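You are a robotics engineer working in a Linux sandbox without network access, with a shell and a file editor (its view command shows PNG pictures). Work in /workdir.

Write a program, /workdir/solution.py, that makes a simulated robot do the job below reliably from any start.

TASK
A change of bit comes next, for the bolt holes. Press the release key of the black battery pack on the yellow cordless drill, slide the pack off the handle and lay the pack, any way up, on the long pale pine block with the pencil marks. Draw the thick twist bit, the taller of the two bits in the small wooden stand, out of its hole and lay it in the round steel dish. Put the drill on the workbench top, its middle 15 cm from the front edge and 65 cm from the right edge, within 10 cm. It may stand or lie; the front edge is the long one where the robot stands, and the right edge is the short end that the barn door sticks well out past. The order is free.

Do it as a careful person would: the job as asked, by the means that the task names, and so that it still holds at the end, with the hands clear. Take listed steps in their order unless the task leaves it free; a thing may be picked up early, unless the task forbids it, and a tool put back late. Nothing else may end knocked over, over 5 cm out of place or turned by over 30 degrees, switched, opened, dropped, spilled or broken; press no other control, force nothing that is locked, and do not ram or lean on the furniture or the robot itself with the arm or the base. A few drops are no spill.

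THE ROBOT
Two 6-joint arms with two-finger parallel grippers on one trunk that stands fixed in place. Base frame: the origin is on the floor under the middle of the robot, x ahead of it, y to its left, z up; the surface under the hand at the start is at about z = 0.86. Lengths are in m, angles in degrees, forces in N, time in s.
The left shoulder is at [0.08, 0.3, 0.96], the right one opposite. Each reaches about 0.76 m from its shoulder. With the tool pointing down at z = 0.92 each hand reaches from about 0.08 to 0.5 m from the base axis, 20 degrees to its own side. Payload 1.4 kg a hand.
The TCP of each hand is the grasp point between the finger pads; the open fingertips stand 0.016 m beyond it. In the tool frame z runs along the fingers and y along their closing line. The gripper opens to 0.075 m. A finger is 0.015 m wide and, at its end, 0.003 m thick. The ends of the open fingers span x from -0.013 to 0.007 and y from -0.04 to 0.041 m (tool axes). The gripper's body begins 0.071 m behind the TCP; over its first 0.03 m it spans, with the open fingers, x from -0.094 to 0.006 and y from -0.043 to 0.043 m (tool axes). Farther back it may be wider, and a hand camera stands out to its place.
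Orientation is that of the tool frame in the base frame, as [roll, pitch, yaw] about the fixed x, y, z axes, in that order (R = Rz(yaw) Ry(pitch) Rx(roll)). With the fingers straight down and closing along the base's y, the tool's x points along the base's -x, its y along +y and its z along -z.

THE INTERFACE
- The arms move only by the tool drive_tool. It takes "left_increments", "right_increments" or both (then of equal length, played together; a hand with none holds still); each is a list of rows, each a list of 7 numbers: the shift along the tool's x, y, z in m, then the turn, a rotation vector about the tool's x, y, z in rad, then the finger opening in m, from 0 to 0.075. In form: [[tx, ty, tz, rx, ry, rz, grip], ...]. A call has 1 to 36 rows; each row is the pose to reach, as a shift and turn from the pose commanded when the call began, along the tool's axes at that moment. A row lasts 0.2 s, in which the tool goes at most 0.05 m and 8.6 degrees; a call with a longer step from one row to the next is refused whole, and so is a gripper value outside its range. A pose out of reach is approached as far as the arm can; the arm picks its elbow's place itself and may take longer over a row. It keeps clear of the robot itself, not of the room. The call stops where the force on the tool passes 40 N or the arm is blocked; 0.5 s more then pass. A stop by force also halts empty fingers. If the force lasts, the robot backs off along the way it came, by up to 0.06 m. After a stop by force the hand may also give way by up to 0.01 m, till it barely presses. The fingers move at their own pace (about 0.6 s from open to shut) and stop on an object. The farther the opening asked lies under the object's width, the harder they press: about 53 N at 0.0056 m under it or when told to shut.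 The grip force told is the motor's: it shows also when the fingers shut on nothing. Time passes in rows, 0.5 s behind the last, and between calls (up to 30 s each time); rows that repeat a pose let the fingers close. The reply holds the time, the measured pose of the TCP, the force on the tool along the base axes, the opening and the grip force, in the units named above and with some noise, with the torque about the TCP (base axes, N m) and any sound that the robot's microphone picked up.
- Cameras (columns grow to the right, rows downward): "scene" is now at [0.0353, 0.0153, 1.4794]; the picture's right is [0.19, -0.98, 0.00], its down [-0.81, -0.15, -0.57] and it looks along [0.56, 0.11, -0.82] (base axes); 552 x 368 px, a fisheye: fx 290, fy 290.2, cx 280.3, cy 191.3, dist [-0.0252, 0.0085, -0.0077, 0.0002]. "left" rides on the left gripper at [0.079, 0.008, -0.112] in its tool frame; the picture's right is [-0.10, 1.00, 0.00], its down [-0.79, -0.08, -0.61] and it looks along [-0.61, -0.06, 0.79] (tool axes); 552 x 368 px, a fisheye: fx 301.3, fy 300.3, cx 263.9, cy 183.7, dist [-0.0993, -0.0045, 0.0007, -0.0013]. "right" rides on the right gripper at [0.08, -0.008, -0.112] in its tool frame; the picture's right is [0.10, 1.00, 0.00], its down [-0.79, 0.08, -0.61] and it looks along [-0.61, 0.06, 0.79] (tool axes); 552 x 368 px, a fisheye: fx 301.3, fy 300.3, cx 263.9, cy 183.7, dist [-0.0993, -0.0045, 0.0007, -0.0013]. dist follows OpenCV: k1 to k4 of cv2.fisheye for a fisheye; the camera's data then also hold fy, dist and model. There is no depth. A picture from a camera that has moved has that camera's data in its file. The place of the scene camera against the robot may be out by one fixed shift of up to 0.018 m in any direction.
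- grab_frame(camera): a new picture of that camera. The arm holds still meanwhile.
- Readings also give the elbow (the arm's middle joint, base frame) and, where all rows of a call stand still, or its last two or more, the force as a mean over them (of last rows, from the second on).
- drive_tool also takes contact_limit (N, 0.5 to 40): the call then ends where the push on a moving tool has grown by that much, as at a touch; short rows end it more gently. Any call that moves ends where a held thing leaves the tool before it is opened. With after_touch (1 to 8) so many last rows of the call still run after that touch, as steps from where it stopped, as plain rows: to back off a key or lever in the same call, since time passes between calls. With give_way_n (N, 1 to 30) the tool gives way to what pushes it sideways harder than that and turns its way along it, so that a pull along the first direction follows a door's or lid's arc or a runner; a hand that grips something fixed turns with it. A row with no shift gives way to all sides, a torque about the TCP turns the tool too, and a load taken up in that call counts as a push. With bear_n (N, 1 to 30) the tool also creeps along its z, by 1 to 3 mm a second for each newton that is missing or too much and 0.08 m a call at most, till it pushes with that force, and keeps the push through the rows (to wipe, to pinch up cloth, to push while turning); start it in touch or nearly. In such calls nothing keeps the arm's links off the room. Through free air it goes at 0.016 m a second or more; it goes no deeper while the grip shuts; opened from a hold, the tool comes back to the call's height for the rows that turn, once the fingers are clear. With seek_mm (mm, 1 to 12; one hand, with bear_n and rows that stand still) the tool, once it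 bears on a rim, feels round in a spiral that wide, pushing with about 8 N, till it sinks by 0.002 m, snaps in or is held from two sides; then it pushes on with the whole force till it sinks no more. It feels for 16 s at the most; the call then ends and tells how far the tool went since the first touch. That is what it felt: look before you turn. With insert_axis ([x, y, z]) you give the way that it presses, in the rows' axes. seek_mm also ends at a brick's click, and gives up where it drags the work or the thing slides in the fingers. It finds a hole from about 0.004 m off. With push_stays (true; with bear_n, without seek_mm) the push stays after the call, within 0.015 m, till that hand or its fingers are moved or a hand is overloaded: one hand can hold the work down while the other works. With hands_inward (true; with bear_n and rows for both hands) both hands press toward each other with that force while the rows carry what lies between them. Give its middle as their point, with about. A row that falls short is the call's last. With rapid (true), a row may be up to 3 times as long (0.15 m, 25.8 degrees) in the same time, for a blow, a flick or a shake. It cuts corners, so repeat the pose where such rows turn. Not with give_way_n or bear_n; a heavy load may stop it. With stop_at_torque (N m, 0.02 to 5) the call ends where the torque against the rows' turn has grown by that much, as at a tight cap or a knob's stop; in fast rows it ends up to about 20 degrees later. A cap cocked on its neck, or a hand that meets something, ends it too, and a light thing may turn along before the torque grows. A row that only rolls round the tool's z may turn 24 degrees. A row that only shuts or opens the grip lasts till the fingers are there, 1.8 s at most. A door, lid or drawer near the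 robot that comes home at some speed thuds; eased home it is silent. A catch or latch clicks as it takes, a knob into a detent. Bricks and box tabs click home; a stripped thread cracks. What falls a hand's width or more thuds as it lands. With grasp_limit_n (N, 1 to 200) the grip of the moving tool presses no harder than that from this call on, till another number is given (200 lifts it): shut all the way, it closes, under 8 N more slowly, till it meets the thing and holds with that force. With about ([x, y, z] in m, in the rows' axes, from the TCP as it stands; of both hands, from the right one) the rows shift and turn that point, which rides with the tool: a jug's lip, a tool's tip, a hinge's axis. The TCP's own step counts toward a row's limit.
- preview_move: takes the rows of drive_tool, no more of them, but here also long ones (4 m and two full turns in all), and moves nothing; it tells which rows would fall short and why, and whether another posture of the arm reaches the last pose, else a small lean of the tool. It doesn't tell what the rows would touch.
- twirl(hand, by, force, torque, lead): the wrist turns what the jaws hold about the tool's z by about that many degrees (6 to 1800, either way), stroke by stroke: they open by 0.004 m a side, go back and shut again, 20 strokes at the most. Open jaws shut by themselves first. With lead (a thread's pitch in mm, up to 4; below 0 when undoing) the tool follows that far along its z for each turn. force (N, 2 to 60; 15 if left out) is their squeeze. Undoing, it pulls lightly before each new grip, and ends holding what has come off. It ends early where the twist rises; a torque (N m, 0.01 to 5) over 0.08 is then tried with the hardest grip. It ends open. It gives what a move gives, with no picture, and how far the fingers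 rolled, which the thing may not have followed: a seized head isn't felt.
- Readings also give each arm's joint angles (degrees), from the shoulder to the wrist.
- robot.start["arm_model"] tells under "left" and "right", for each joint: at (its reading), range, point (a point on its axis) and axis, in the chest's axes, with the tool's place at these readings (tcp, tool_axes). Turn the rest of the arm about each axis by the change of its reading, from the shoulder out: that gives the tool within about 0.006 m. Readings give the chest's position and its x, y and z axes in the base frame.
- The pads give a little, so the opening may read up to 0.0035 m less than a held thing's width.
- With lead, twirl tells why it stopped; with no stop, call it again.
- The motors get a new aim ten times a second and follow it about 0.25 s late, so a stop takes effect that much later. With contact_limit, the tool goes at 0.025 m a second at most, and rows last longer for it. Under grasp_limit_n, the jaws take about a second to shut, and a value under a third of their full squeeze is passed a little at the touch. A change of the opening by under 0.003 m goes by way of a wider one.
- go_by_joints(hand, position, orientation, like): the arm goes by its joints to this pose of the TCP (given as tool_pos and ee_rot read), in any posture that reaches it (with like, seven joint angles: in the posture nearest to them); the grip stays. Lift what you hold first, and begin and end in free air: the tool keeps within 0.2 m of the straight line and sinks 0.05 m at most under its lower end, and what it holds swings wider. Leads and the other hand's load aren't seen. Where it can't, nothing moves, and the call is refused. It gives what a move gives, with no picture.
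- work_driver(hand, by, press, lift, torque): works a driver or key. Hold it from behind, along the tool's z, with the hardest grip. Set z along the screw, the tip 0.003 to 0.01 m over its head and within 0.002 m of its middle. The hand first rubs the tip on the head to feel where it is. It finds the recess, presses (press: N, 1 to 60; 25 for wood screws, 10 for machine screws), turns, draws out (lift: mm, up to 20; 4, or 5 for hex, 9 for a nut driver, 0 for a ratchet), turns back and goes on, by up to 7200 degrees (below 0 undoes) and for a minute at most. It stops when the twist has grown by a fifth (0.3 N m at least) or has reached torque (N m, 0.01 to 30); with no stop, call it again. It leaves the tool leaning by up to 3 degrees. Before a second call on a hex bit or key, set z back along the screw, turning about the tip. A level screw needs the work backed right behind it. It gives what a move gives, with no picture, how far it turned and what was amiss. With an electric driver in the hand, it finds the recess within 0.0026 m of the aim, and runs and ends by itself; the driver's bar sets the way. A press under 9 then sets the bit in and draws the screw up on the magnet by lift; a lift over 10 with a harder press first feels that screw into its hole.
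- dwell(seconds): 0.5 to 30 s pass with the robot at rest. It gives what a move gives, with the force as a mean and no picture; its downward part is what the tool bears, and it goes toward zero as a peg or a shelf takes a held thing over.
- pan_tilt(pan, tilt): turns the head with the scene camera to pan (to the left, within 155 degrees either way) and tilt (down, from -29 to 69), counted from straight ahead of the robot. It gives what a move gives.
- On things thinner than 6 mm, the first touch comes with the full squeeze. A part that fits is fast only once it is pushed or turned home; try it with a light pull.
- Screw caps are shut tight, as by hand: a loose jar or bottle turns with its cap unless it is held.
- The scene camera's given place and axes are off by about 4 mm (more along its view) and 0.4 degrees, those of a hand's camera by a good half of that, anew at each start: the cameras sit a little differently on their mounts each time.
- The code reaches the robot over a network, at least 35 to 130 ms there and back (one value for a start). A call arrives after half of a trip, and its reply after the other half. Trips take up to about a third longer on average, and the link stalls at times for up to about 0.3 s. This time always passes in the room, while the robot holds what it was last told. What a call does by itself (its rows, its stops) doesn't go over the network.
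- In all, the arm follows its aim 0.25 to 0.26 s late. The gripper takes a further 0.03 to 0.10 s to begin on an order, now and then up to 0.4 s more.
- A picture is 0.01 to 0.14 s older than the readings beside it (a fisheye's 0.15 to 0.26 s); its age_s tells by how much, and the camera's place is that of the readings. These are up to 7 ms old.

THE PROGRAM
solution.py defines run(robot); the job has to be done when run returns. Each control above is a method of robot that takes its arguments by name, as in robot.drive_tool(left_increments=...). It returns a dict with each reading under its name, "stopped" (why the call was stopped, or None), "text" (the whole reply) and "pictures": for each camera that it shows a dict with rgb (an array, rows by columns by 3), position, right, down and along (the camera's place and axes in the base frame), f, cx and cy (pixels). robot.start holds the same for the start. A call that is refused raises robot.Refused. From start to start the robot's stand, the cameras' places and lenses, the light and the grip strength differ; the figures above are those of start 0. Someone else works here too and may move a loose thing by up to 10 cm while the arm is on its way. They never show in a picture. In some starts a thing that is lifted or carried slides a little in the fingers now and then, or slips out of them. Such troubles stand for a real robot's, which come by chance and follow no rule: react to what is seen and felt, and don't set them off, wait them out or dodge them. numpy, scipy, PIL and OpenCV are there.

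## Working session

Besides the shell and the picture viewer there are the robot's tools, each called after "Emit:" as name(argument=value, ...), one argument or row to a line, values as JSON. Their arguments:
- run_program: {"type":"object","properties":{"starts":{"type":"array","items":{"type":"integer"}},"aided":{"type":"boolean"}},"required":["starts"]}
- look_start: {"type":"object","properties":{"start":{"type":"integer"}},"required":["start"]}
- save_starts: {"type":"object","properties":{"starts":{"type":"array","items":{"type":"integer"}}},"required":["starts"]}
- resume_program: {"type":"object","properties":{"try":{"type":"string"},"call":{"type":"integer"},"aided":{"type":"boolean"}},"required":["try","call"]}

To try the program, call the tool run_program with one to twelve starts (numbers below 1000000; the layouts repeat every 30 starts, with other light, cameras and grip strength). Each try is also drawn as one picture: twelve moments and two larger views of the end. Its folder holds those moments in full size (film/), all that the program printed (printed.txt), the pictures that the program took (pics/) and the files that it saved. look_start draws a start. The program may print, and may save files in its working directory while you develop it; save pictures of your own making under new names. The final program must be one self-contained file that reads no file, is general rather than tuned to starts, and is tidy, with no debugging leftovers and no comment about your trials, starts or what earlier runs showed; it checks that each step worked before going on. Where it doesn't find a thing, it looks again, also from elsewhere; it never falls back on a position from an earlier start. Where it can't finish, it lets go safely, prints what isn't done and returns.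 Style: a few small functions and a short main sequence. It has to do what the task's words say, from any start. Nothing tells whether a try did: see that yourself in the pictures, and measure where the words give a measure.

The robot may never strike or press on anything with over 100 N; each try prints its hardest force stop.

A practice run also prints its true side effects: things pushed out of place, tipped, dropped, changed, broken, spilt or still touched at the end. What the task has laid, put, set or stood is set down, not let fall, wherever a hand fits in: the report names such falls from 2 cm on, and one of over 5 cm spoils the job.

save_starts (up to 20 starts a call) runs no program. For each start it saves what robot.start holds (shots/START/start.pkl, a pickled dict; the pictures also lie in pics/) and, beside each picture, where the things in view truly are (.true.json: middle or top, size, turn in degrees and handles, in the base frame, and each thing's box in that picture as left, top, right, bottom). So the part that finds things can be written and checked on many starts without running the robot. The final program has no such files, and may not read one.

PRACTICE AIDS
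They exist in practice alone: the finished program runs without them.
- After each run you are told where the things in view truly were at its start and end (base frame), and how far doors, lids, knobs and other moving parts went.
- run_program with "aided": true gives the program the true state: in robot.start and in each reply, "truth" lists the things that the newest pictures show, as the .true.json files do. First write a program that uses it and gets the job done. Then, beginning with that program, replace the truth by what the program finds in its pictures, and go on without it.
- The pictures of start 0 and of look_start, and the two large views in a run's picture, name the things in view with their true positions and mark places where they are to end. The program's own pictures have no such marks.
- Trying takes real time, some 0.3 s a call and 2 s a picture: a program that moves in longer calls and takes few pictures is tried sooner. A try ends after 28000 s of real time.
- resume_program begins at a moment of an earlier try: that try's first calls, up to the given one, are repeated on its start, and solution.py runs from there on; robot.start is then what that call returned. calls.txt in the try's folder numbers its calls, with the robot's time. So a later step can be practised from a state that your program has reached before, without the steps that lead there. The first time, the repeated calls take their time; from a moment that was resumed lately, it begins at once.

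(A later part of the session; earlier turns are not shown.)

View /workdir/runs/042_start2013/film.png

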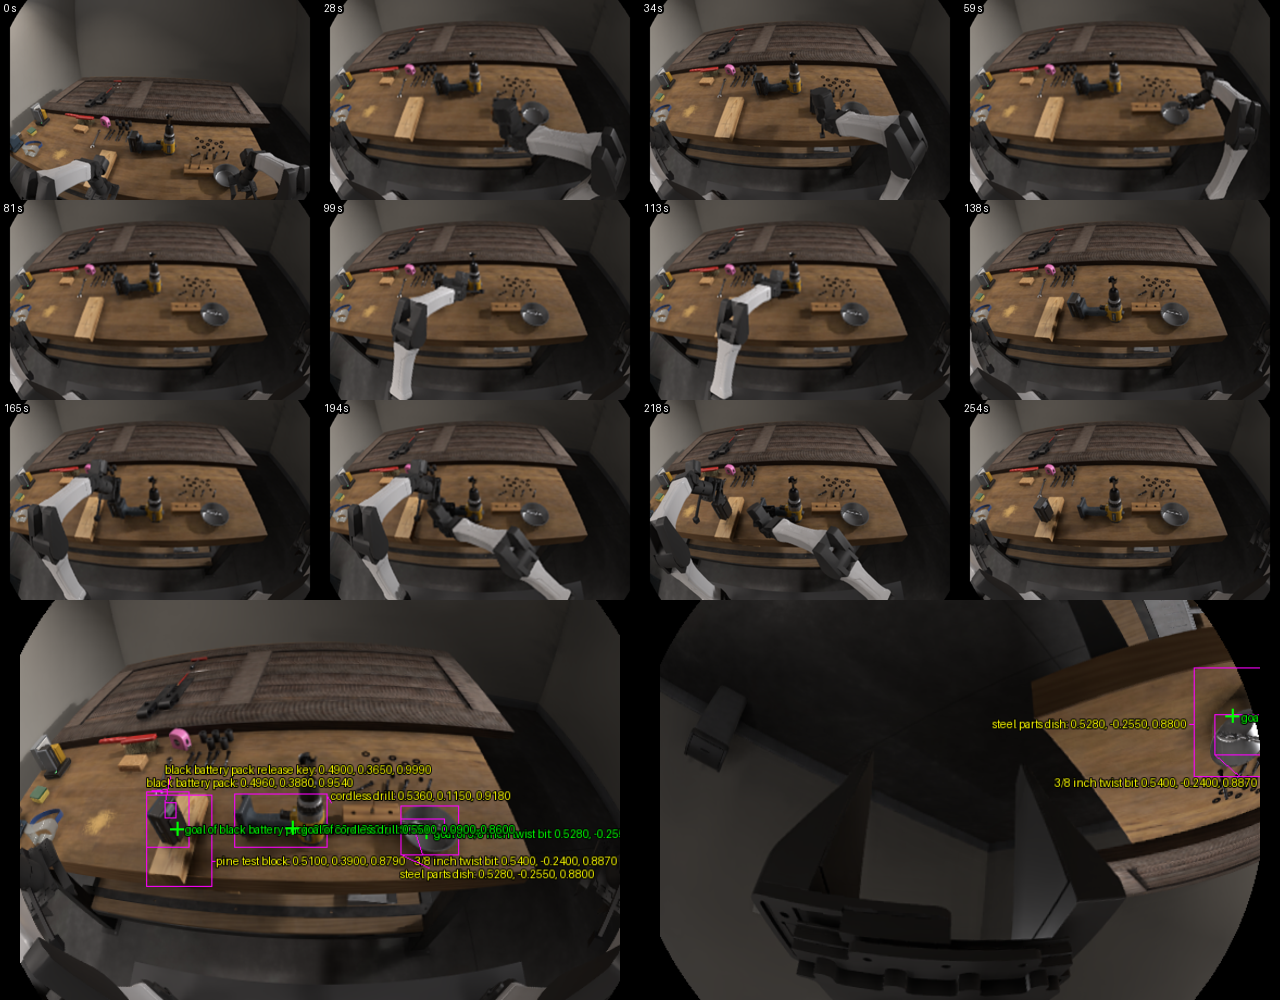

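View /workdir/runs/042_start2012/film.png

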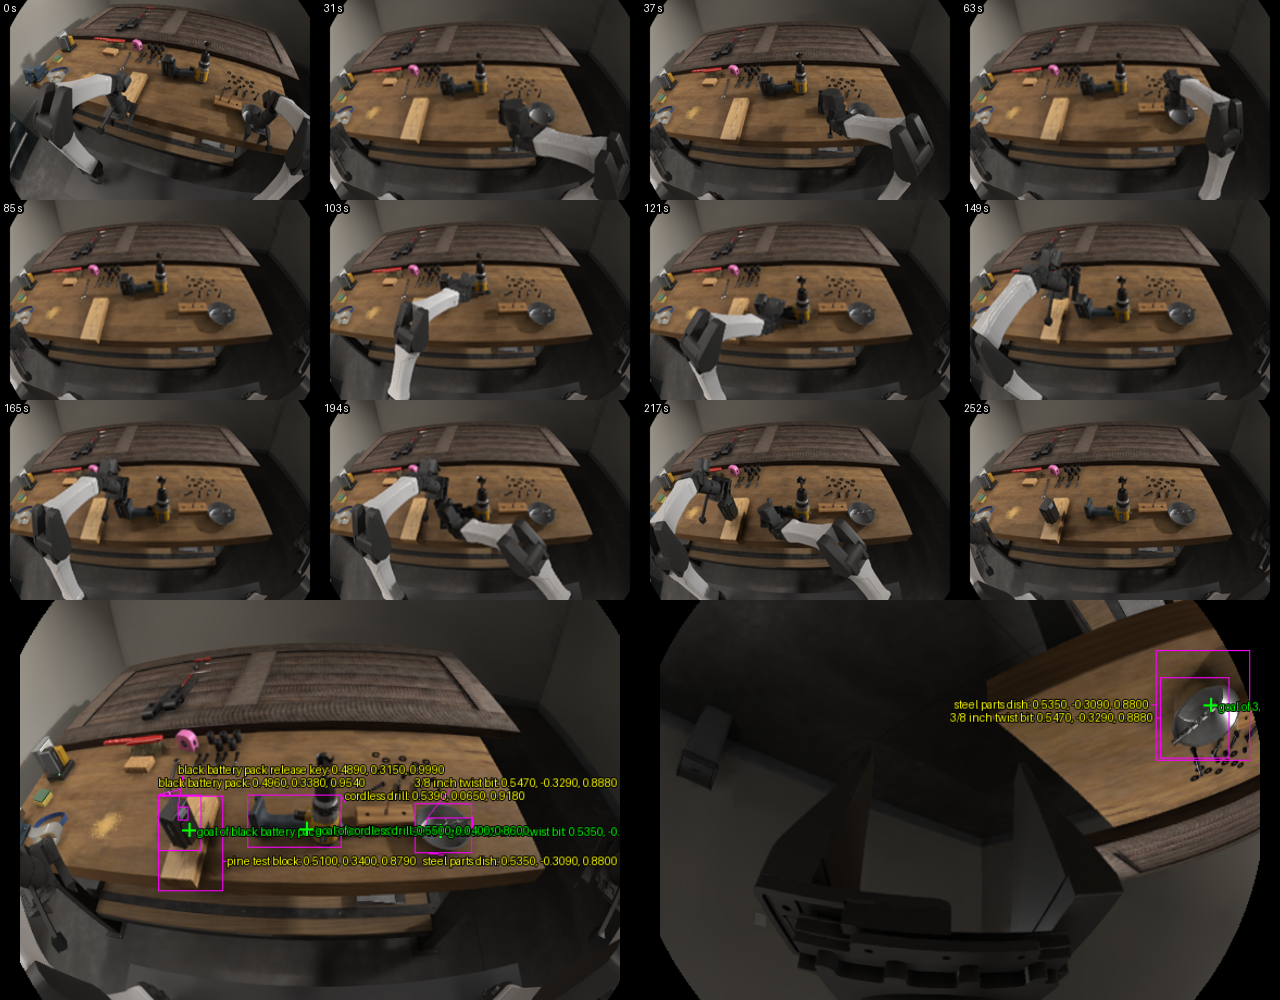

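Emit:
run_program(
  starts=[500014,500015,500016,500017,500018,500019,730031,730033,730035,730037,730039,730041],
)

```text
start 500014: the program ran to its end; ended at 256 s after 132 calls; force stops 0; side effects: none; picture: runs/043_start500014/film.png
truly, at the start (base frame, m): cordless drill middle [0.67, 0.075, 0.918], turned -180.0 degrees; black battery pack middle [0.67, 0.199, 0.924], turned -180.0 degrees; pine test block middle [0.46, 0.34, 0.879], turned -90.0 degrees; 3/8 inch twist bit middle [0.53, -0.112, 0.933], turned 180.0 degrees; steel parts dish middle [0.485, -0.309, 0.88], turned 180.0 degrees; workbench top top [0.645, 0.34, 0.86], turned -180.0 degrees; bit stand middle [0.53, -0.16, 0.877], turned -90.0 degrees; 1/8 inch pilot bit middle [0.53, -0.16, 0.915], turned 180.0 degrees; black battery pack release key middle [0.67, 0.177, 0.97], turned to -0.0 degrees (shut 0.0, open 9.0); hex bolt middle [0.632, -0.338, 0.888], turned -163.0 degrees; drill trigger middle [0.67, 0.062, 0.935], slid to -0.0 (shut 0.0, open 0.009); drill direction switch middle [0.665, 0.039, 0.923], slid to 0.005 (shut -0.005, open 0.005); hex bolt middle [0.652, -0.273, 0.866], turned -109.0 degrees; hex bolt middle [0.653, -0.221, 0.866], turned 83.0 degrees; drill clutch collar middle [0.67, 0.003, 0.992], turned to 0.0 degrees (shut 0.0, open 240.0); hex bolt middle [0.652, -0.154, 0.866], turned -143.0 degrees
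truly, at the end (base frame, m): cordless drill middle [0.512, 0.063, 0.918], turned 166.0 degrees; black battery pack middle [0.441, 0.322, 0.954], turned 167.0 degrees; pine test block middle [0.46, 0.34, 0.879], turned -90.0 degrees; 3/8 inch twist bit middle [0.49, -0.31, 0.893], turned 169.0 degrees; steel parts dish middle [0.485, -0.307, 0.88], turned -180.0 degrees; workbench top top [0.645, 0.34, 0.86], turned -180.0 degrees; black battery pack release key middle [0.436, 0.299, 0.999], turned to -0.0 degrees (shut 0.0, open 9.0)
truly, parts that move: black battery pack release key turns from 0 (shut) to 9 (open) degrees: -0 at the start, -0 to 9 on the way, -0 at the end; drill trigger slides from 0 (shut) to 9 (open) mm: -0 at the start, -0 to -0 on the way, -0 at the end; drill direction switch slides from -5 (shut) to 5 (open) mm: 5 at the start, 5 to 5 on the way, 5 at the end; drill clutch collar turns from 0 (shut) to 240 (open) degrees: 0 at the start, 0 to 0 on the way, 0 at the end; drill gear slider slides from 0 (shut) to 12 (open) mm: -0 at the start, -0 to -0 on the way, -0 at the end; drill chuck turns from 0 (shut) to 360 (open) degrees: 0 at the start, 0 to 0 on the way, 0 at the end; chuck sleeve turns from 0 (shut) to 180 (open) degrees: 0 at the start, 0 to 0 on the way, 0 at the end
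All done.

start 500015: the program ran to its end; ended at 264 s after 135 calls; force stops 0; side effects: none; picture: runs/043_start500015/film.png
truly, at the start (base frame, m): cordless drill middle [0.62, -0.025, 0.918], turned -180.0 degrees; black battery pack middle [0.62, 0.099, 0.924], turned -180.0 degrees; pine test block middle [0.41, 0.24, 0.879], turned -90.0 degrees; 3/8 inch twist bit middle [0.48, -0.212, 0.933], turned 180.0 degrees; steel parts dish middle [0.435, -0.409, 0.88], turned 180.0 degrees; workbench top top [0.595, 0.24, 0.86], turned -180.0 degrees; bit stand middle [0.48, -0.26, 0.877], turned -90.0 degrees; 1/8 inch pilot bit middle [0.48, -0.26, 0.915], turned 180.0 degrees; 9/16 inch spanner middle [0.665, 0.395, 0.864], turned -172.0 degrees; hex bolt middle [0.603, -0.321, 0.866], turned 83.0 degrees; hex bolt middle [0.602, -0.254, 0.866], turned -143.0 degrees; hex bolt middle [0.582, -0.438, 0.888], turned -163.0 degrees; hex bolt middle [0.602, -0.373, 0.866], turned -109.0 degrees; hex nut middle [0.651, -0.344, 0.864], turned -134.0 degrees; lag screw middle [0.718, 0.327, 0.866], turned -93.0 degrees; drill gear slider middle [0.62, -0.133, 0.916], slid to -0.0 (shut 0.0, open 0.012)
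truly, at the end (base frame, m): cordless drill middle [0.463, -0.043, 0.918], turned 167.0 degrees; black battery pack middle [0.404, 0.227, 0.954], turned 163.0 degrees; pine test block middle [0.41, 0.24, 0.879], turned -90.0 degrees; 3/8 inch twist bit middle [0.436, -0.415, 0.893], turned 172.0 degrees; steel parts dish middle [0.436, -0.411, 0.88], turned 176.0 degrees; workbench top top [0.595, 0.24, 0.86], turned -180.0 degrees; black battery pack release key middle [0.397, 0.204, 0.999], turned to -0.0 degrees (shut 0.0, open 9.0); 1/8 inch pilot bit middle [0.478, -0.26, 0.915], turned -179.0 degrees; bit stand middle [0.478, -0.26, 0.877], turned -89.0 degrees; hex bolt middle [0.582, -0.438, 0.888], turned -163.0 degrees; safety goggles middle [0.42, 0.84, 0.897], turned -80.0 degrees; chuck sleeve middle [0.447, -0.114, 1.031], turned to 0.0 degrees (shut 0.0, open 180.0); drill chuck middle [0.447, -0.114, 1.03], turned to 0.0 degrees (shut 0.0, open 360.0); 35 mm Forstner bit middle [0.447, -0.114, 1.074], turned 167.0 degrees; drill clutch collar middle [0.447, -0.114, 0.991], turned to 0.0 degrees (shut 0.0, open 240.0)
truly, parts that move: drill gear slider slides from 0 (shut) to 12 (open) mm: -0 at the start, -0 to -0 on the way, -0 at the end; black battery pack release key turns from 0 (shut) to 9 (open) degrees: -0 at the start, -0 to 9 on the way, -0 at the end; chuck sleeve turns from 0 (shut) to 180 (open) degrees: 0 at the start, 0 to 0 on the way, 0 at the end; drill chuck turns from 0 (shut) to 360 (open) degrees: 0 at the start, 0 to 0 on the way, 0 at the end; drill clutch collar turns from 0 (shut) to 240 (open) degrees: 0 at the start, 0 to 0 on the way, 0 at the end; drill direction switch slides from -5 (shut) to 5 (open) mm: 5 at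 the start, 5 to 5 on the way, 5 at the end; drill trigger slides from 0 (shut) to 9 (open) mm: -0 at the start, -0 to -0 on the way, -0 at the end
All done.

start 500016: the program ran to its end; ended at 254 s after 128 calls; force stops 0; side effects: none; picture: runs/043_start500016/film.png
truly, at the start (base frame, m): cordless drill middle [0.72, 0.125, 0.918], turned -180.0 degrees; black battery pack middle [0.72, 0.249, 0.924], turned -180.0 degrees; pine test block middle [0.51, 0.39, 0.879], turned -90.0 degrees; 3/8 inch twist bit middle [0.58, -0.062, 0.933], turned 180.0 degrees; steel parts dish middle [0.535, -0.259, 0.88], turned 180.0 degrees; workbench top top [0.695, 0.39, 0.86], turned -180.0 degrees; bit stand middle [0.58, -0.11, 0.877], turned -90.0 degrees; 1/8 inch pilot bit middle [0.58, -0.11, 0.915], turned 180.0 degrees; hex bolt middle [0.682, -0.288, 0.888], turned -163.0 degrees; hex bolt middle [0.702, -0.223, 0.866], turned -109.0 degrees; hex bolt middle [0.703, -0.171, 0.866], turned 83.0 degrees; hex nut middle [0.738, -0.282, 0.864], turned 180.0 degrees; hex bolt middle [0.702, -0.104, 0.866], turned -143.0 degrees; hex nut middle [0.751, -0.194, 0.864], turned -134.0 degrees; flat washer middle [0.778, -0.161, 0.861], turned -125.0 degrees; hex nut middle [0.774, -0.122, 0.864], turned -111.0 degrees
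truly, at the end (base frame, m): cordless drill middle [0.535, 0.122, 0.918], turned 175.0 degrees; black battery pack middle [0.499, 0.385, 0.954], turned -179.0 degrees; pine test block middle [0.51, 0.39, 0.879], turned -90.0 degrees; 3/8 inch twist bit middle [0.536, -0.26, 0.893], turned 168.0 degrees; steel parts dish middle [0.535, -0.256, 0.88], turned -180.0 degrees; workbench top top [0.695, 0.39, 0.86], turned -180.0 degrees; black battery pack release key middle [0.499, 0.361, 0.999], turned to -0.0 degrees (shut 0.0, open 9.0)
truly, parts that move: black battery pack release key turns from 0 (shut) to 9 (open) degrees: -0 at the start, -0 to 9 on the way, -0 at the end; drill gear slider slides from 0 (shut) to 12 (open) mm: -0 at the start, -0 to -0 on the way, -0 at the end; drill clutch collar turns from 0 (shut) to 240 (open) degrees: 0 at the start, 0 to 0 on the way, 0 at the end; drill chuck turns from 0 (shut) to 360 (open) degrees: 0 at the start, 0 to 0 on the way, -0 at the end; chuck sleeve turns from 0 (shut) to 180 (open) degrees: 0 at the start, 0 to 0 on the way, 0 at the end; drill direction switch slides from -5 (shut) to 5 (open) mm: 5 at the start, 5 to 5 on the way, 5 at the end; drill trigger slides from 0 (shut) to 9 (open) mm: -0 at the start, -0 to -0 on the way, -0 at the end
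All done.

start 500017: the program ran to its end; ended at 259 s after 128 calls; force stops 0; side effects: none; picture: runs/043_start500017/film.png
truly, at the start (base frame, m): cordless drill middle [0.67, 0.075, 0.918], turned -180.0 degrees; black battery pack middle [0.67, 0.199, 0.924], turned -180.0 degrees; pine test block middle [0.46, 0.34, 0.879], turned -90.0 degrees; 3/8 inch twist bit middle [0.53, -0.112, 0.933], turned 180.0 degrees; steel parts dish middle [0.485, -0.309, 0.88], turned 180.0 degrees; workbench top top [0.645, 0.34, 0.86], turned -180.0 degrees; bit stand middle [0.53, -0.16, 0.877], turned -90.0 degrees; 1/8 inch pilot bit middle [0.53, -0.16, 0.915], turned 180.0 degrees; black battery pack release key middle [0.67, 0.177, 0.97], turned to -0.0 degrees (shut 0.0, open 9.0); drill trigger middle [0.67, 0.062, 0.935], slid to -0.0 (shut 0.0, open 0.009); hex bolt middle [0.632, -0.338, 0.888], turned -163.0 degrees; drill direction switch middle [0.665, 0.039, 0.923], slid to 0.005 (shut -0.005, open 0.005); hex bolt middle [0.652, -0.273, 0.866], turned -109.0 degrees; hex bolt middle [0.653, -0.221, 0.866], turned 83.0 degrees; drill clutch collar middle [0.67, 0.003, 0.992], turned to 0.0 degrees (shut 0.0, open 240.0); hex bolt middle [0.652, -0.154, 0.866], turned -143.0 degrees
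truly, at the end (base frame, m): cordless drill middle [0.508, 0.058, 0.918], turned 164.0 degrees; black battery pack middle [0.443, 0.328, 0.954], turned 166.0 degrees; pine test block middle [0.46, 0.34, 0.879], turned -90.0 degrees; 3/8 inch twist bit middle [0.491, -0.302, 0.89], turned -150.0 degrees; steel parts dish middle [0.483, -0.306, 0.88], turned 177.0 degrees; workbench top top [0.645, 0.34, 0.86], turned -180.0 degrees; black battery pack release key middle [0.438, 0.305, 0.999], turned to -0.0 degrees (shut 0.0, open 9.0)
truly, parts that move: black battery pack release key turns from 0 (shut) to 9 (open) degrees: -0 at the start, -0 to 9 on the way, -0 at the end; drill trigger slides from 0 (shut) to 9 (open) mm: -0 at the start, -0 to -0 on the way, -0 at the end; drill direction switch slides from -5 (shut) to 5 (open) mm: 5 at the start, 5 to 5 on the way, 5 at the end; drill clutch collar turns from 0 (shut) to 240 (open) degrees: 0 at the start, 0 to 0 on the way, 0 at the end; drill gear slider slides from 0 (shut) to 12 (open) mm: -0 at the start, -0 to -0 on the way, -0 at the end; drill chuck turns from 0 (shut) to 360 (open) degrees: 0 at the start, 0 to 0 on the way, -0 at the end; chuck sleeve turns from 0 (shut) to 180 (open) degrees: 0 at the start, 0 to 0 on the way, 0 at the end
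All done.

start 500018: the program ran to its end; ended at 252 s after 123 calls; force stops 0; side effects: none; picture: runs/043_start500018/film.png
truly, at the start (base frame, m): cordless drill middle [0.62, -0.025, 0.918], turned -180.0 degrees; black battery pack middle [0.62, 0.099, 0.924], turned -180.0 degrees; pine test block middle [0.41, 0.24, 0.879], turned -90.0 degrees; 3/8 inch twist bit middle [0.48, -0.212, 0.933], turned 180.0 degrees; steel parts dish middle [0.435, -0.409, 0.88], turned 180.0 degrees; workbench top top [0.595, 0.24, 0.86], turned -180.0 degrees; bit stand middle [0.48, -0.26, 0.877], turned -90.0 degrees; 9/16 inch spanner middle [0.665, 0.395, 0.864], turned -172.0 degrees; hex bolt middle [0.603, -0.321, 0.866], turned 83.0 degrees; hex bolt middle [0.602, -0.254, 0.866], turned -143.0 degrees; hex bolt middle [0.582, -0.438, 0.888], turned -163.0 degrees; hex bolt middle [0.602, -0.373, 0.866], turned -109.0 degrees; hex nut middle [0.651, -0.344, 0.864], turned -134.0 degrees; drill gear slider middle [0.62, -0.133, 0.916], slid to -0.0 (shut 0.0, open 0.012); lag screw middle [0.718, 0.327, 0.866], turned -93.0 degrees; hex nut middle [0.668, -0.369, 0.864], turned -157.0 degrees
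truly, at the end (base frame, m): cordless drill middle [0.461, -0.052, 0.918], turned 170.0 degrees; black battery pack middle [0.397, 0.228, 0.954], turned 168.0 degrees; pine test block middle [0.41, 0.24, 0.879], turned -90.0 degrees; 3/8 inch twist bit middle [0.436, -0.413, 0.891], turned 126.0 degrees; steel parts dish middle [0.435, -0.408, 0.88], turned -180.0 degrees; workbench top top [0.595, 0.24, 0.86], turned -180.0 degrees; black battery pack release key middle [0.393, 0.205, 0.999], turned to -0.0 degrees (shut 0.0, open 9.0); safety goggles middle [0.42, 0.84, 0.897], turned -80.0 degrees; 1/8 inch pilot bit middle [0.478, -0.261, 0.915], turned -179.0 degrees; bit stand middle [0.478, -0.261, 0.877], turned -89.0 degrees; hex bolt middle [0.582, -0.438, 0.888], turned -163.0 degrees; drill gear slider middle [0.442, -0.158, 0.915], slid to -0.0 (shut 0.0, open 0.012)
truly, parts that move: drill gear slider slides from 0 (shut) to 12 (open) mm: -0 at the start, -0 to -0 on the way, -0 at the end; drill clutch collar turns from 0 (shut) to 240 (open) degrees: 0 at the start, 0 to 0 on the way, 0 at the end; black battery pack release key turns from 0 (shut) to 9 (open) degrees: -0 at the start, -0 to 9 on the way, -0 at the end; chuck sleeve turns from 0 (shut) to 180 (open) degrees: 0 at the start, 0 to 0 on the way, 0 at the end; drill chuck turns from 0 (shut) to 360 (open) degrees: 0 at the start, 0 to 0 on the way, -0 at the end; drill direction switch slides from -5 (shut) to 5 (open) mm: 5 at the start, 5 to 5 on the way, 5 at the end; drill trigger slides from 0 (shut) to 9 (open) mm: -0 at the start, -0 to -0 on the way, -0 at the end
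All done.

start 500019: the program ran to its end; ended at 248 s after 131 calls; force stops 0; side effects: none; picture: runs/043_start500019/film.png
truly, at the start (base frame, m): cordless drill middle [0.72, 0.125, 0.918], turned -180.0 degrees; black battery pack middle [0.72, 0.249, 0.924], turned -180.0 degrees; pine test block middle [0.51, 0.39, 0.879], turned -90.0 degrees; 3/8 inch twist bit middle [0.58, -0.062, 0.933], turned 180.0 degrees; steel parts dish middle [0.535, -0.259, 0.88], turned 180.0 degrees; workbench top top [0.695, 0.39, 0.86], turned -180.0 degrees; bit stand middle [0.58, -0.11, 0.877], turned -90.0 degrees; 1/8 inch pilot bit middle [0.58, -0.11, 0.915], turned 180.0 degrees; hex bolt middle [0.682, -0.288, 0.888], turned -163.0 degrees; hex bolt middle [0.702, -0.223, 0.866], turned -109.0 degrees; hex bolt middle [0.703, -0.171, 0.866], turned 83.0 degrees; hex nut middle [0.738, -0.282, 0.864], turned 180.0 degrees; hex bolt middle [0.702, -0.104, 0.866], turned -143.0 degrees; hex nut middle [0.751, -0.194, 0.864], turned -134.0 degrees; hex nut middle [0.768, -0.219, 0.864], turned -157.0 degrees; flat washer middle [0.778, -0.161, 0.861], turned -125.0 degrees
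truly, at the end (base frame, m): cordless drill middle [0.538, 0.119, 0.918], turned 176.0 degrees; black battery pack middle [0.504, 0.376, 0.954], turned -179.0 degrees; pine test block middle [0.51, 0.39, 0.879], turned -90.0 degrees; 3/8 inch twist bit middle [0.535, -0.262, 0.893], turned 155.0 degrees; steel parts dish middle [0.534, -0.258, 0.88], turned 175.0 degrees; workbench top top [0.695, 0.39, 0.86], turned -180.0 degrees; black battery pack release key middle [0.505, 0.352, 0.999], turned to -0.0 degrees (shut 0.0, open 9.0)
truly, parts that move: black battery pack release key turns from 0 (shut) to 9 (open) degrees: -0 at the start, -0 to 9 on the way, -0 at the end; drill gear slider slides from 0 (shut) to 12 (open) mm: -0 at the start, -0 to -0 on the way, -0 at the end; drill clutch collar turns from 0 (shut) to 240 (open) degrees: 0 at the start, 0 to 0 on the way, 0 at the end; drill chuck turns from 0 (shut) to 360 (open) degrees: 0 at the start, 0 to 0 on the way, 0 at the end; chuck sleeve turns from 0 (shut) to 180 (open) degrees: 0 at the start, 0 to 0 on the way, 0 at the end; drill direction switch slides from -5 (shut) to 5 (open) mm: 5 at the start, 5 to 5 on the way, 5 at the end; drill trigger slides from 0 (shut) to 9 (open) mm: -0 at the start, -0 to -0 on the way, -0 at the end
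All done.

start 730031: the program ran to its end; ended at 331 s after 165 calls; force stops 0; side effects: none; picture: runs/043_start730031/film.png
truly, at the start (base frame, m): cordless drill middle [0.72, 0.075, 0.918], turned -180.0 degrees; black battery pack middle [0.72, 0.199, 0.924], turned -180.0 degrees; pine test block middle [0.51, 0.34, 0.879], turned -90.0 degrees; 3/8 inch twist bit middle [0.58, -0.112, 0.933], turned 180.0 degrees; steel parts dish middle [0.535, -0.309, 0.88], turned 180.0 degrees; workbench top top [0.695, 0.34, 0.86], turned -180.0 degrees; 1/8 inch pilot bit middle [0.58, -0.16, 0.915], turned 180.0 degrees; bit stand middle [0.58, -0.16, 0.877], turned -90.0 degrees; hex bolt middle [0.682, -0.338, 0.888], turned -163.0 degrees; hex bolt middle [0.702, -0.273, 0.866], turned -109.0 degrees; hex bolt middle [0.703, -0.221, 0.866], turned 83.0 degrees; hex bolt middle [0.702, -0.154, 0.866], turned -143.0 degrees; hex nut middle [0.738, -0.332, 0.864], turned 180.0 degrees; hex nut middle [0.751, -0.244, 0.864], turned -134.0 degrees; hex nut middle [0.768, -0.269, 0.864], turned -157.0 degrees; flat washer middle [0.786, -0.322, 0.861], turned -169.0 degrees
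truly, at the end (base frame, m): cordless drill middle [0.539, 0.067, 0.918], turned 170.0 degrees; black battery pack middle [0.499, 0.335, 0.954], turned 164.0 degrees; pine test block middle [0.51, 0.34, 0.879], turned -90.0 degrees; 3/8 inch twist bit middle [0.535, -0.315, 0.893], turned 158.0 degrees; steel parts dish middle [0.535, -0.311, 0.88], turned 174.0 degrees; workbench top top [0.695, 0.34, 0.86], turned -180.0 degrees; black battery pack release key middle [0.492, 0.313, 0.999], turned to -0.0 degrees (shut 0.0, open 9.0)
truly, parts that move: black battery pack release key turns from 0 (shut) to 9 (open) degrees: -0 at the start, -0 to 9 on the way, -0 at the end; drill gear slider slides from 0 (shut) to 12 (open) mm: -0 at the start, -0 to -0 on the way, -0 at the end; drill clutch collar turns from 0 (shut) to 240 (open) degrees: 0 at the start, 0 to 0 on the way, 0 at the end; drill chuck turns from 0 (shut) to 360 (open) degrees: 0 at the start, 0 to 0 on the way, -0 at the end; chuck sleeve turns from 0 (shut) to 180 (open) degrees: 0 at the start, 0 to 0 on the way, 0 at the end; drill direction switch slides from -5 (shut) to 5 (open) mm: 5 at the start, 5 to 5 on the way, 5 at the end; drill trigger slides from 0 (shut) to 9 (open) mm: -0 at the start, -0 to -0 on the way, -0 at the end
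Setback: stopped in row 2 (left hand): the held thing left the tool; the commanded pose is now the measured one
Setback: stopped in row 9 (left hand): the held thing left the tool; the commanded pose is now the measured one
All done.

start 730033: the program ran to its end; ended at 310 s after 160 calls; force stops 0; side effects: none; picture: runs/043_start730033/film.png
truly, at the start (base frame, m): cordless drill middle [0.67, 0.075, 0.918], turned -180.0 degrees; black battery pack middle [0.67, 0.199, 0.924], turned -180.0 degrees; pine test block middle [0.46, 0.34, 0.879], turned -90.0 degrees; 3/8 inch twist bit middle [0.53, -0.112, 0.933], turned 180.0 degrees; steel parts dish middle [0.485, -0.309, 0.88], turned 180.0 degrees; workbench top top [0.645, 0.34, 0.86], turned -180.0 degrees; 1/8 inch pilot bit middle [0.53, -0.16, 0.915], turned 180.0 degrees; bit stand middle [0.53, -0.16, 0.877], turned -90.0 degrees; black battery pack release key middle [0.67, 0.177, 0.97], turned to -0.0 degrees (shut 0.0, open 9.0); hex bolt middle [0.632, -0.338, 0.888], turned -163.0 degrees; drill trigger middle [0.67, 0.062, 0.935], slid to -0.0 (shut 0.0, open 0.009); drill direction switch middle [0.665, 0.039, 0.923], slid to 0.005 (shut -0.005, open 0.005); hex bolt middle [0.652, -0.273, 0.866], turned -109.0 degrees; hex bolt middle [0.653, -0.221, 0.866], turned 83.0 degrees; drill clutch collar middle [0.67, 0.003, 0.992], turned to 0.0 degrees (shut 0.0, open 240.0); hex bolt middle [0.652, -0.154, 0.866], turned -143.0 degrees
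truly, at the end (base frame, m): cordless drill middle [0.51, 0.053, 0.918], turned 160.0 degrees; black battery pack middle [0.465, 0.336, 0.954], turned 168.0 degrees; pine test block middle [0.46, 0.34, 0.879], turned -90.0 degrees; 3/8 inch twist bit middle [0.486, -0.315, 0.89], turned 170.0 degrees; steel parts dish middle [0.485, -0.311, 0.88], turned 176.0 degrees; workbench top top [0.645, 0.34, 0.86], turned -180.0 degrees; black battery pack release key middle [0.46, 0.313, 0.999], turned to -0.0 degrees (shut 0.0, open 9.0)
truly, parts that move: black battery pack release key turns from 0 (shut) to 9 (open) degrees: -0 at the start, -0 to 9 on the way, -0 at the end; drill trigger slides from 0 (shut) to 9 (open) mm: -0 at the start, -0 to -0 on the way, -0 at the end; drill direction switch slides from -5 (shut) to 5 (open) mm: 5 at the start, 5 to 5 on the way, 5 at the end; drill clutch collar turns from 0 (shut) to 240 (open) degrees: 0 at the start, 0 to 0 on the way, 0 at the end; drill gear slider slides from 0 (shut) to 12 (open) mm: -0 at the start, -0 to -0 on the way, -0 at the end; drill chuck turns from 0 (shut) to 360 (open) degrees: 0 at the start, 0 to 0 on the way, 0 at the end; chuck sleeve turns from 0 (shut) to 180 (open) degrees: 0 at the start, 0 to 0 on the way, 0 at the end
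Setback: stopped in row 7 (right hand): the arm was blocked; the commanded pose is now the measured one
All done.

start 730035: the program ran to its end; ended at 247 s after 127 calls; force stops 0; side effects: none; picture: runs/043_start730035/film.png
truly, at the start (base frame, m): cordless drill middle [0.72, 0.125, 0.918], turned -180.0 degrees; black battery pack middle [0.72, 0.249, 0.924], turned -180.0 degrees; pine test block middle [0.51, 0.39, 0.879], turned -90.0 degrees; 3/8 inch twist bit middle [0.58, -0.062, 0.933], turned 180.0 degrees; steel parts dish middle [0.535, -0.259, 0.88], turned 180.0 degrees; workbench top top [0.695, 0.39, 0.86], turned -180.0 degrees; 1/8 inch pilot bit middle [0.58, -0.11, 0.915], turned 180.0 degrees; bit stand middle [0.58, -0.11, 0.877], turned -90.0 degrees; hex bolt middle [0.682, -0.288, 0.888], turned -163.0 degrees; hex bolt middle [0.702, -0.223, 0.866], turned -109.0 degrees; hex bolt middle [0.703, -0.171, 0.866], turned 83.0 degrees; hex bolt middle [0.702, -0.104, 0.866], turned -143.0 degrees; flat washer middle [0.786, -0.272, 0.861], turned -169.0 degrees; flat washer middle [0.778, -0.161, 0.861], turned -125.0 degrees; hex nut middle [0.774, -0.122, 0.864], turned -111.0 degrees; flat washer middle [0.804, -0.189, 0.861], turned -136.0 degrees
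truly, at the end (base frame, m): cordless drill middle [0.558, 0.116, 0.918], turned 177.0 degrees; black battery pack middle [0.503, 0.382, 0.954], turned -179.0 degrees; pine test block middle [0.51, 0.39, 0.879], turned -90.0 degrees; 3/8 inch twist bit middle [0.535, -0.261, 0.893], turned 157.0 degrees; steel parts dish middle [0.535, -0.257, 0.88], turned 177.0 degrees; workbench top top [0.695, 0.39, 0.86], turned -180.0 degrees; black battery pack release key middle [0.503, 0.358, 0.999], turned to -0.0 degrees (shut 0.0, open 9.0)
truly, parts that move: black battery pack release key turns from 0 (shut) to 9 (open) degrees: -0 at the start, -0 to 9 on the way, -0 at the end; drill gear slider slides from 0 (shut) to 12 (open) mm: -0 at the start, -0 to -0 on the way, -0 at the end; drill clutch collar turns from 0 (shut) to 240 (open) degrees: 0 at the start, 0 to 0 on the way, 0 at the end; drill chuck turns from 0 (shut) to 360 (open) degrees: 0 at the start, 0 to 0 on the way, 0 at the end; chuck sleeve turns from 0 (shut) to 180 (open) degrees: 0 at the start, 0 to 0 on the way, 0 at the end; drill direction switch slides from -5 (shut) to 5 (open) mm: 5 at the start, 5 to 5 on the way, 5 at the end; drill trigger slides from 0 (shut) to 9 (open) mm: -0 at the start, -0 to -0 on the way, -0 at the end
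All done.

start 730037: the program ran to its end; ended at 245 s after 127 calls; force stops 0; side effects: none; picture: runs/043_start730037/film.png
truly, at the start (base frame, m): cordless drill middle [0.72, 0.075, 0.918], turned -180.0 degrees; black battery pack middle [0.72, 0.199, 0.924], turned -180.0 degrees; pine test block middle [0.51, 0.34, 0.879], turned -90.0 degrees; 3/8 inch twist bit middle [0.58, -0.112, 0.933], turned 180.0 degrees; steel parts dish middle [0.535, -0.309, 0.88], turned 180.0 degrees; workbench top top [0.695, 0.34, 0.86], turned -180.0 degrees; bit stand middle [0.58, -0.16, 0.877], turned -90.0 degrees; 1/8 inch pilot bit middle [0.58, -0.16, 0.915], turned 180.0 degrees; hex bolt middle [0.682, -0.338, 0.888], turned -163.0 degrees; hex bolt middle [0.702, -0.273, 0.866], turned -109.0 degrees; hex bolt middle [0.703, -0.221, 0.866], turned 83.0 degrees; hex bolt middle [0.702, -0.154, 0.866], turned -143.0 degrees; hex nut middle [0.738, -0.332, 0.864], turned 180.0 degrees; hex nut middle [0.751, -0.244, 0.864], turned -134.0 degrees; hex nut middle [0.768, -0.269, 0.864], turned -157.0 degrees; flat washer middle [0.786, -0.322, 0.861], turned -169.0 degrees
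truly, at the end (base frame, m): cordless drill middle [0.522, 0.069, 0.918], turned 170.0 degrees; black battery pack middle [0.508, 0.326, 0.954], turned 165.0 degrees; pine test block middle [0.51, 0.34, 0.879], turned -90.0 degrees; 3/8 inch twist bit middle [0.536, -0.311, 0.893], turned 158.0 degrees; steel parts dish middle [0.535, -0.308, 0.88], turned 179.0 degrees; workbench top top [0.695, 0.34, 0.86], turned -180.0 degrees; black battery pack release key middle [0.501, 0.303, 0.999], turned to -0.0 degrees (shut 0.0, open 9.0)
truly, parts that move: black battery pack release key turns from 0 (shut) to 9 (open) degrees: -0 at the start, -0 to 9 on the way, -0 at the end; drill gear slider slides from 0 (shut) to 12 (open) mm: -0 at the start, -0 to -0 on the way, -0 at the end; drill clutch collar turns from 0 (shut) to 240 (open) degrees: 0 at the start, 0 to 0 on the way, 0 at the end; drill chuck turns from 0 (shut) to 360 (open) degrees: 0 at the start, 0 to 0 on the way, -0 at the end; chuck sleeve turns from 0 (shut) to 180 (open) degrees: 0 at the start, 0 to 0 on the way, 0 at the end; drill direction switch slides from -5 (shut) to 5 (open) mm: 5 at the start, 5 to 5 on the way, 5 at the end; drill trigger slides from 0 (shut) to 9 (open) mm: -0 at the start, -0 to -0 on the way, -0 at the end
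All done.

start 730039: the program ran to its end; ended at 249 s after 128 calls; force stops 0; side effects: none; picture: runs/043_start730039/film.png
truly, at the start (base frame, m): cordless drill middle [0.67, 0.075, 0.918], turned -180.0 degrees; black battery pack middle [0.67, 0.199, 0.924], turned -180.0 degrees; pine test block middle [0.46, 0.34, 0.879], turned -90.0 degrees; 3/8 inch twist bit middle [0.53, -0.112, 0.933], turned 180.0 degrees; steel parts dish middle [0.485, -0.309, 0.88], turned 180.0 degrees; workbench top top [0.645, 0.34, 0.86], turned -180.0 degrees; bit stand middle [0.53, -0.16, 0.877], turned -90.0 degrees; 1/8 inch pilot bit middle [0.53, -0.16, 0.915], turned 180.0 degrees; black battery pack release key middle [0.67, 0.177, 0.97], turned to -0.0 degrees (shut 0.0, open 9.0); drill trigger middle [0.67, 0.062, 0.935], slid to -0.0 (shut 0.0, open 0.009); hex bolt middle [0.632, -0.338, 0.888], turned -163.0 degrees; drill direction switch middle [0.665, 0.039, 0.923], slid to 0.005 (shut -0.005, open 0.005); hex bolt middle [0.652, -0.273, 0.866], turned -109.0 degrees; hex bolt middle [0.653, -0.221, 0.866], turned 83.0 degrees; drill clutch collar middle [0.67, 0.003, 0.992], turned to 0.0 degrees (shut 0.0, open 240.0); hex bolt middle [0.652, -0.154, 0.866], turned -143.0 degrees
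truly, at the end (base frame, m): cordless drill middle [0.506, 0.058, 0.918], turned 163.0 degrees; black battery pack middle [0.447, 0.337, 0.954], turned 166.0 degrees; pine test block middle [0.46, 0.34, 0.879], turned -90.0 degrees; 3/8 inch twist bit middle [0.495, -0.292, 0.887], turned -132.0 degrees; steel parts dish middle [0.486, -0.309, 0.88], turned -178.0 degrees; workbench top top [0.645, 0.34, 0.86], turned -180.0 degrees; black battery pack release key middle [0.441, 0.314, 0.999], turned to -0.0 degrees (shut 0.0, open 9.0)
truly, parts that move: black battery pack release key turns from 0 (shut) to 9 (open) degrees: -0 at the start, -0 to 9 on the way, -0 at the end; drill trigger slides from 0 (shut) to 9 (open) mm: -0 at the start, -0 to -0 on the way, -0 at the end; drill direction switch slides from -5 (shut) to 5 (open) mm: 5 at the start, 5 to 5 on the way, 5 at the end; drill clutch collar turns from 0 (shut) to 240 (open) degrees: 0 at the start, 0 to 0 on the way, 0 at the end; drill gear slider slides from 0 (shut) to 12 (open) mm: -0 at the start, -0 to -0 on the way, -0 at the end; drill chuck turns from 0 (shut) to 360 (open) degrees: 0 at the start, 0 to 0 on the way, 0 at the end; chuck sleeve turns from 0 (shut) to 180 (open) degrees: 0 at the start, 0 to 0 on the way, 0 at the end
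All done.

start 730041: the program ran to its end; ended at 248 s after 126 calls; force stops 0; side effects: none; picture: runs/043_start730041/film.png
truly, at the start (base frame, m): cordless drill middle [0.72, 0.075, 0.918], turned -180.0 degrees; black battery pack middle [0.72, 0.199, 0.924], turned -180.0 degrees; pine test block middle [0.51, 0.34, 0.879], turned -90.0 degrees; 3/8 inch twist bit middle [0.58, -0.112, 0.933], turned 180.0 degrees; steel parts dish middle [0.535, -0.309, 0.88], turned 180.0 degrees; workbench top top [0.695, 0.34, 0.86], turned -180.0 degrees; bit stand middle [0.58, -0.16, 0.877], turned -90.0 degrees; 1/8 inch pilot bit middle [0.58, -0.16, 0.915], turned 180.0 degrees; hex bolt middle [0.682, -0.338, 0.888], turned -163.0 degrees; hex bolt middle [0.702, -0.273, 0.866], turned -109.0 degrees; hex bolt middle [0.703, -0.221, 0.866], turned 83.0 degrees; hex bolt middle [0.702, -0.154, 0.866], turned -143.0 degrees; hex nut middle [0.738, -0.332, 0.864], turned 180.0 degrees; hex nut middle [0.751, -0.244, 0.864], turned -134.0 degrees; flat washer middle [0.786, -0.322, 0.861], turned -169.0 degrees; flat washer middle [0.778, -0.211, 0.861], turned -125.0 degrees
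truly, at the end (base frame, m): cordless drill middle [0.522, 0.072, 0.918], turned 168.0 degrees; black battery pack middle [0.501, 0.33, 0.954], turned 165.0 degrees; pine test block middle [0.51, 0.34, 0.879], turned -90.0 degrees; 3/8 inch twist bit middle [0.536, -0.307, 0.892], turned -157.0 degrees; steel parts dish middle [0.535, -0.311, 0.88], turned -178.0 degrees; workbench top top [0.695, 0.34, 0.86], turned -180.0 degrees; black battery pack release key middle [0.494, 0.307, 0.999], turned to -0.0 degrees (shut 0.0, open 9.0)
truly, parts that move: black battery pack release key turns from 0 (shut) to 9 (open) degrees: -0 at the start, -0 to 9 on the way, -0 at the end; drill gear slider slides from 0 (shut) to 12 (open) mm: -0 at the start, -0 to -0 on the way, -0 at the end; drill clutch collar turns from 0 (shut) to 240 (open) degrees: 0 at the start, 0 to 0 on the way, 0 at the end; drill chuck turns from 0 (shut) to 360 (open) degrees: 0 at the start, 0 to 0 on the way, -0 at the end; chuck sleeve turns from 0 (shut) to 180 (open) degrees: 0 at the start, 0 to 0 on the way, 0 at the end; drill direction switch slides from -5 (shut) to 5 (open) mm: 5 at the start, 5 to 5 on the way, 5 at the end; drill trigger slides from 0 (shut) to 9 (open) mm: -0 at the start, -0 to -0 on the way, -0 at the end
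All done.
```

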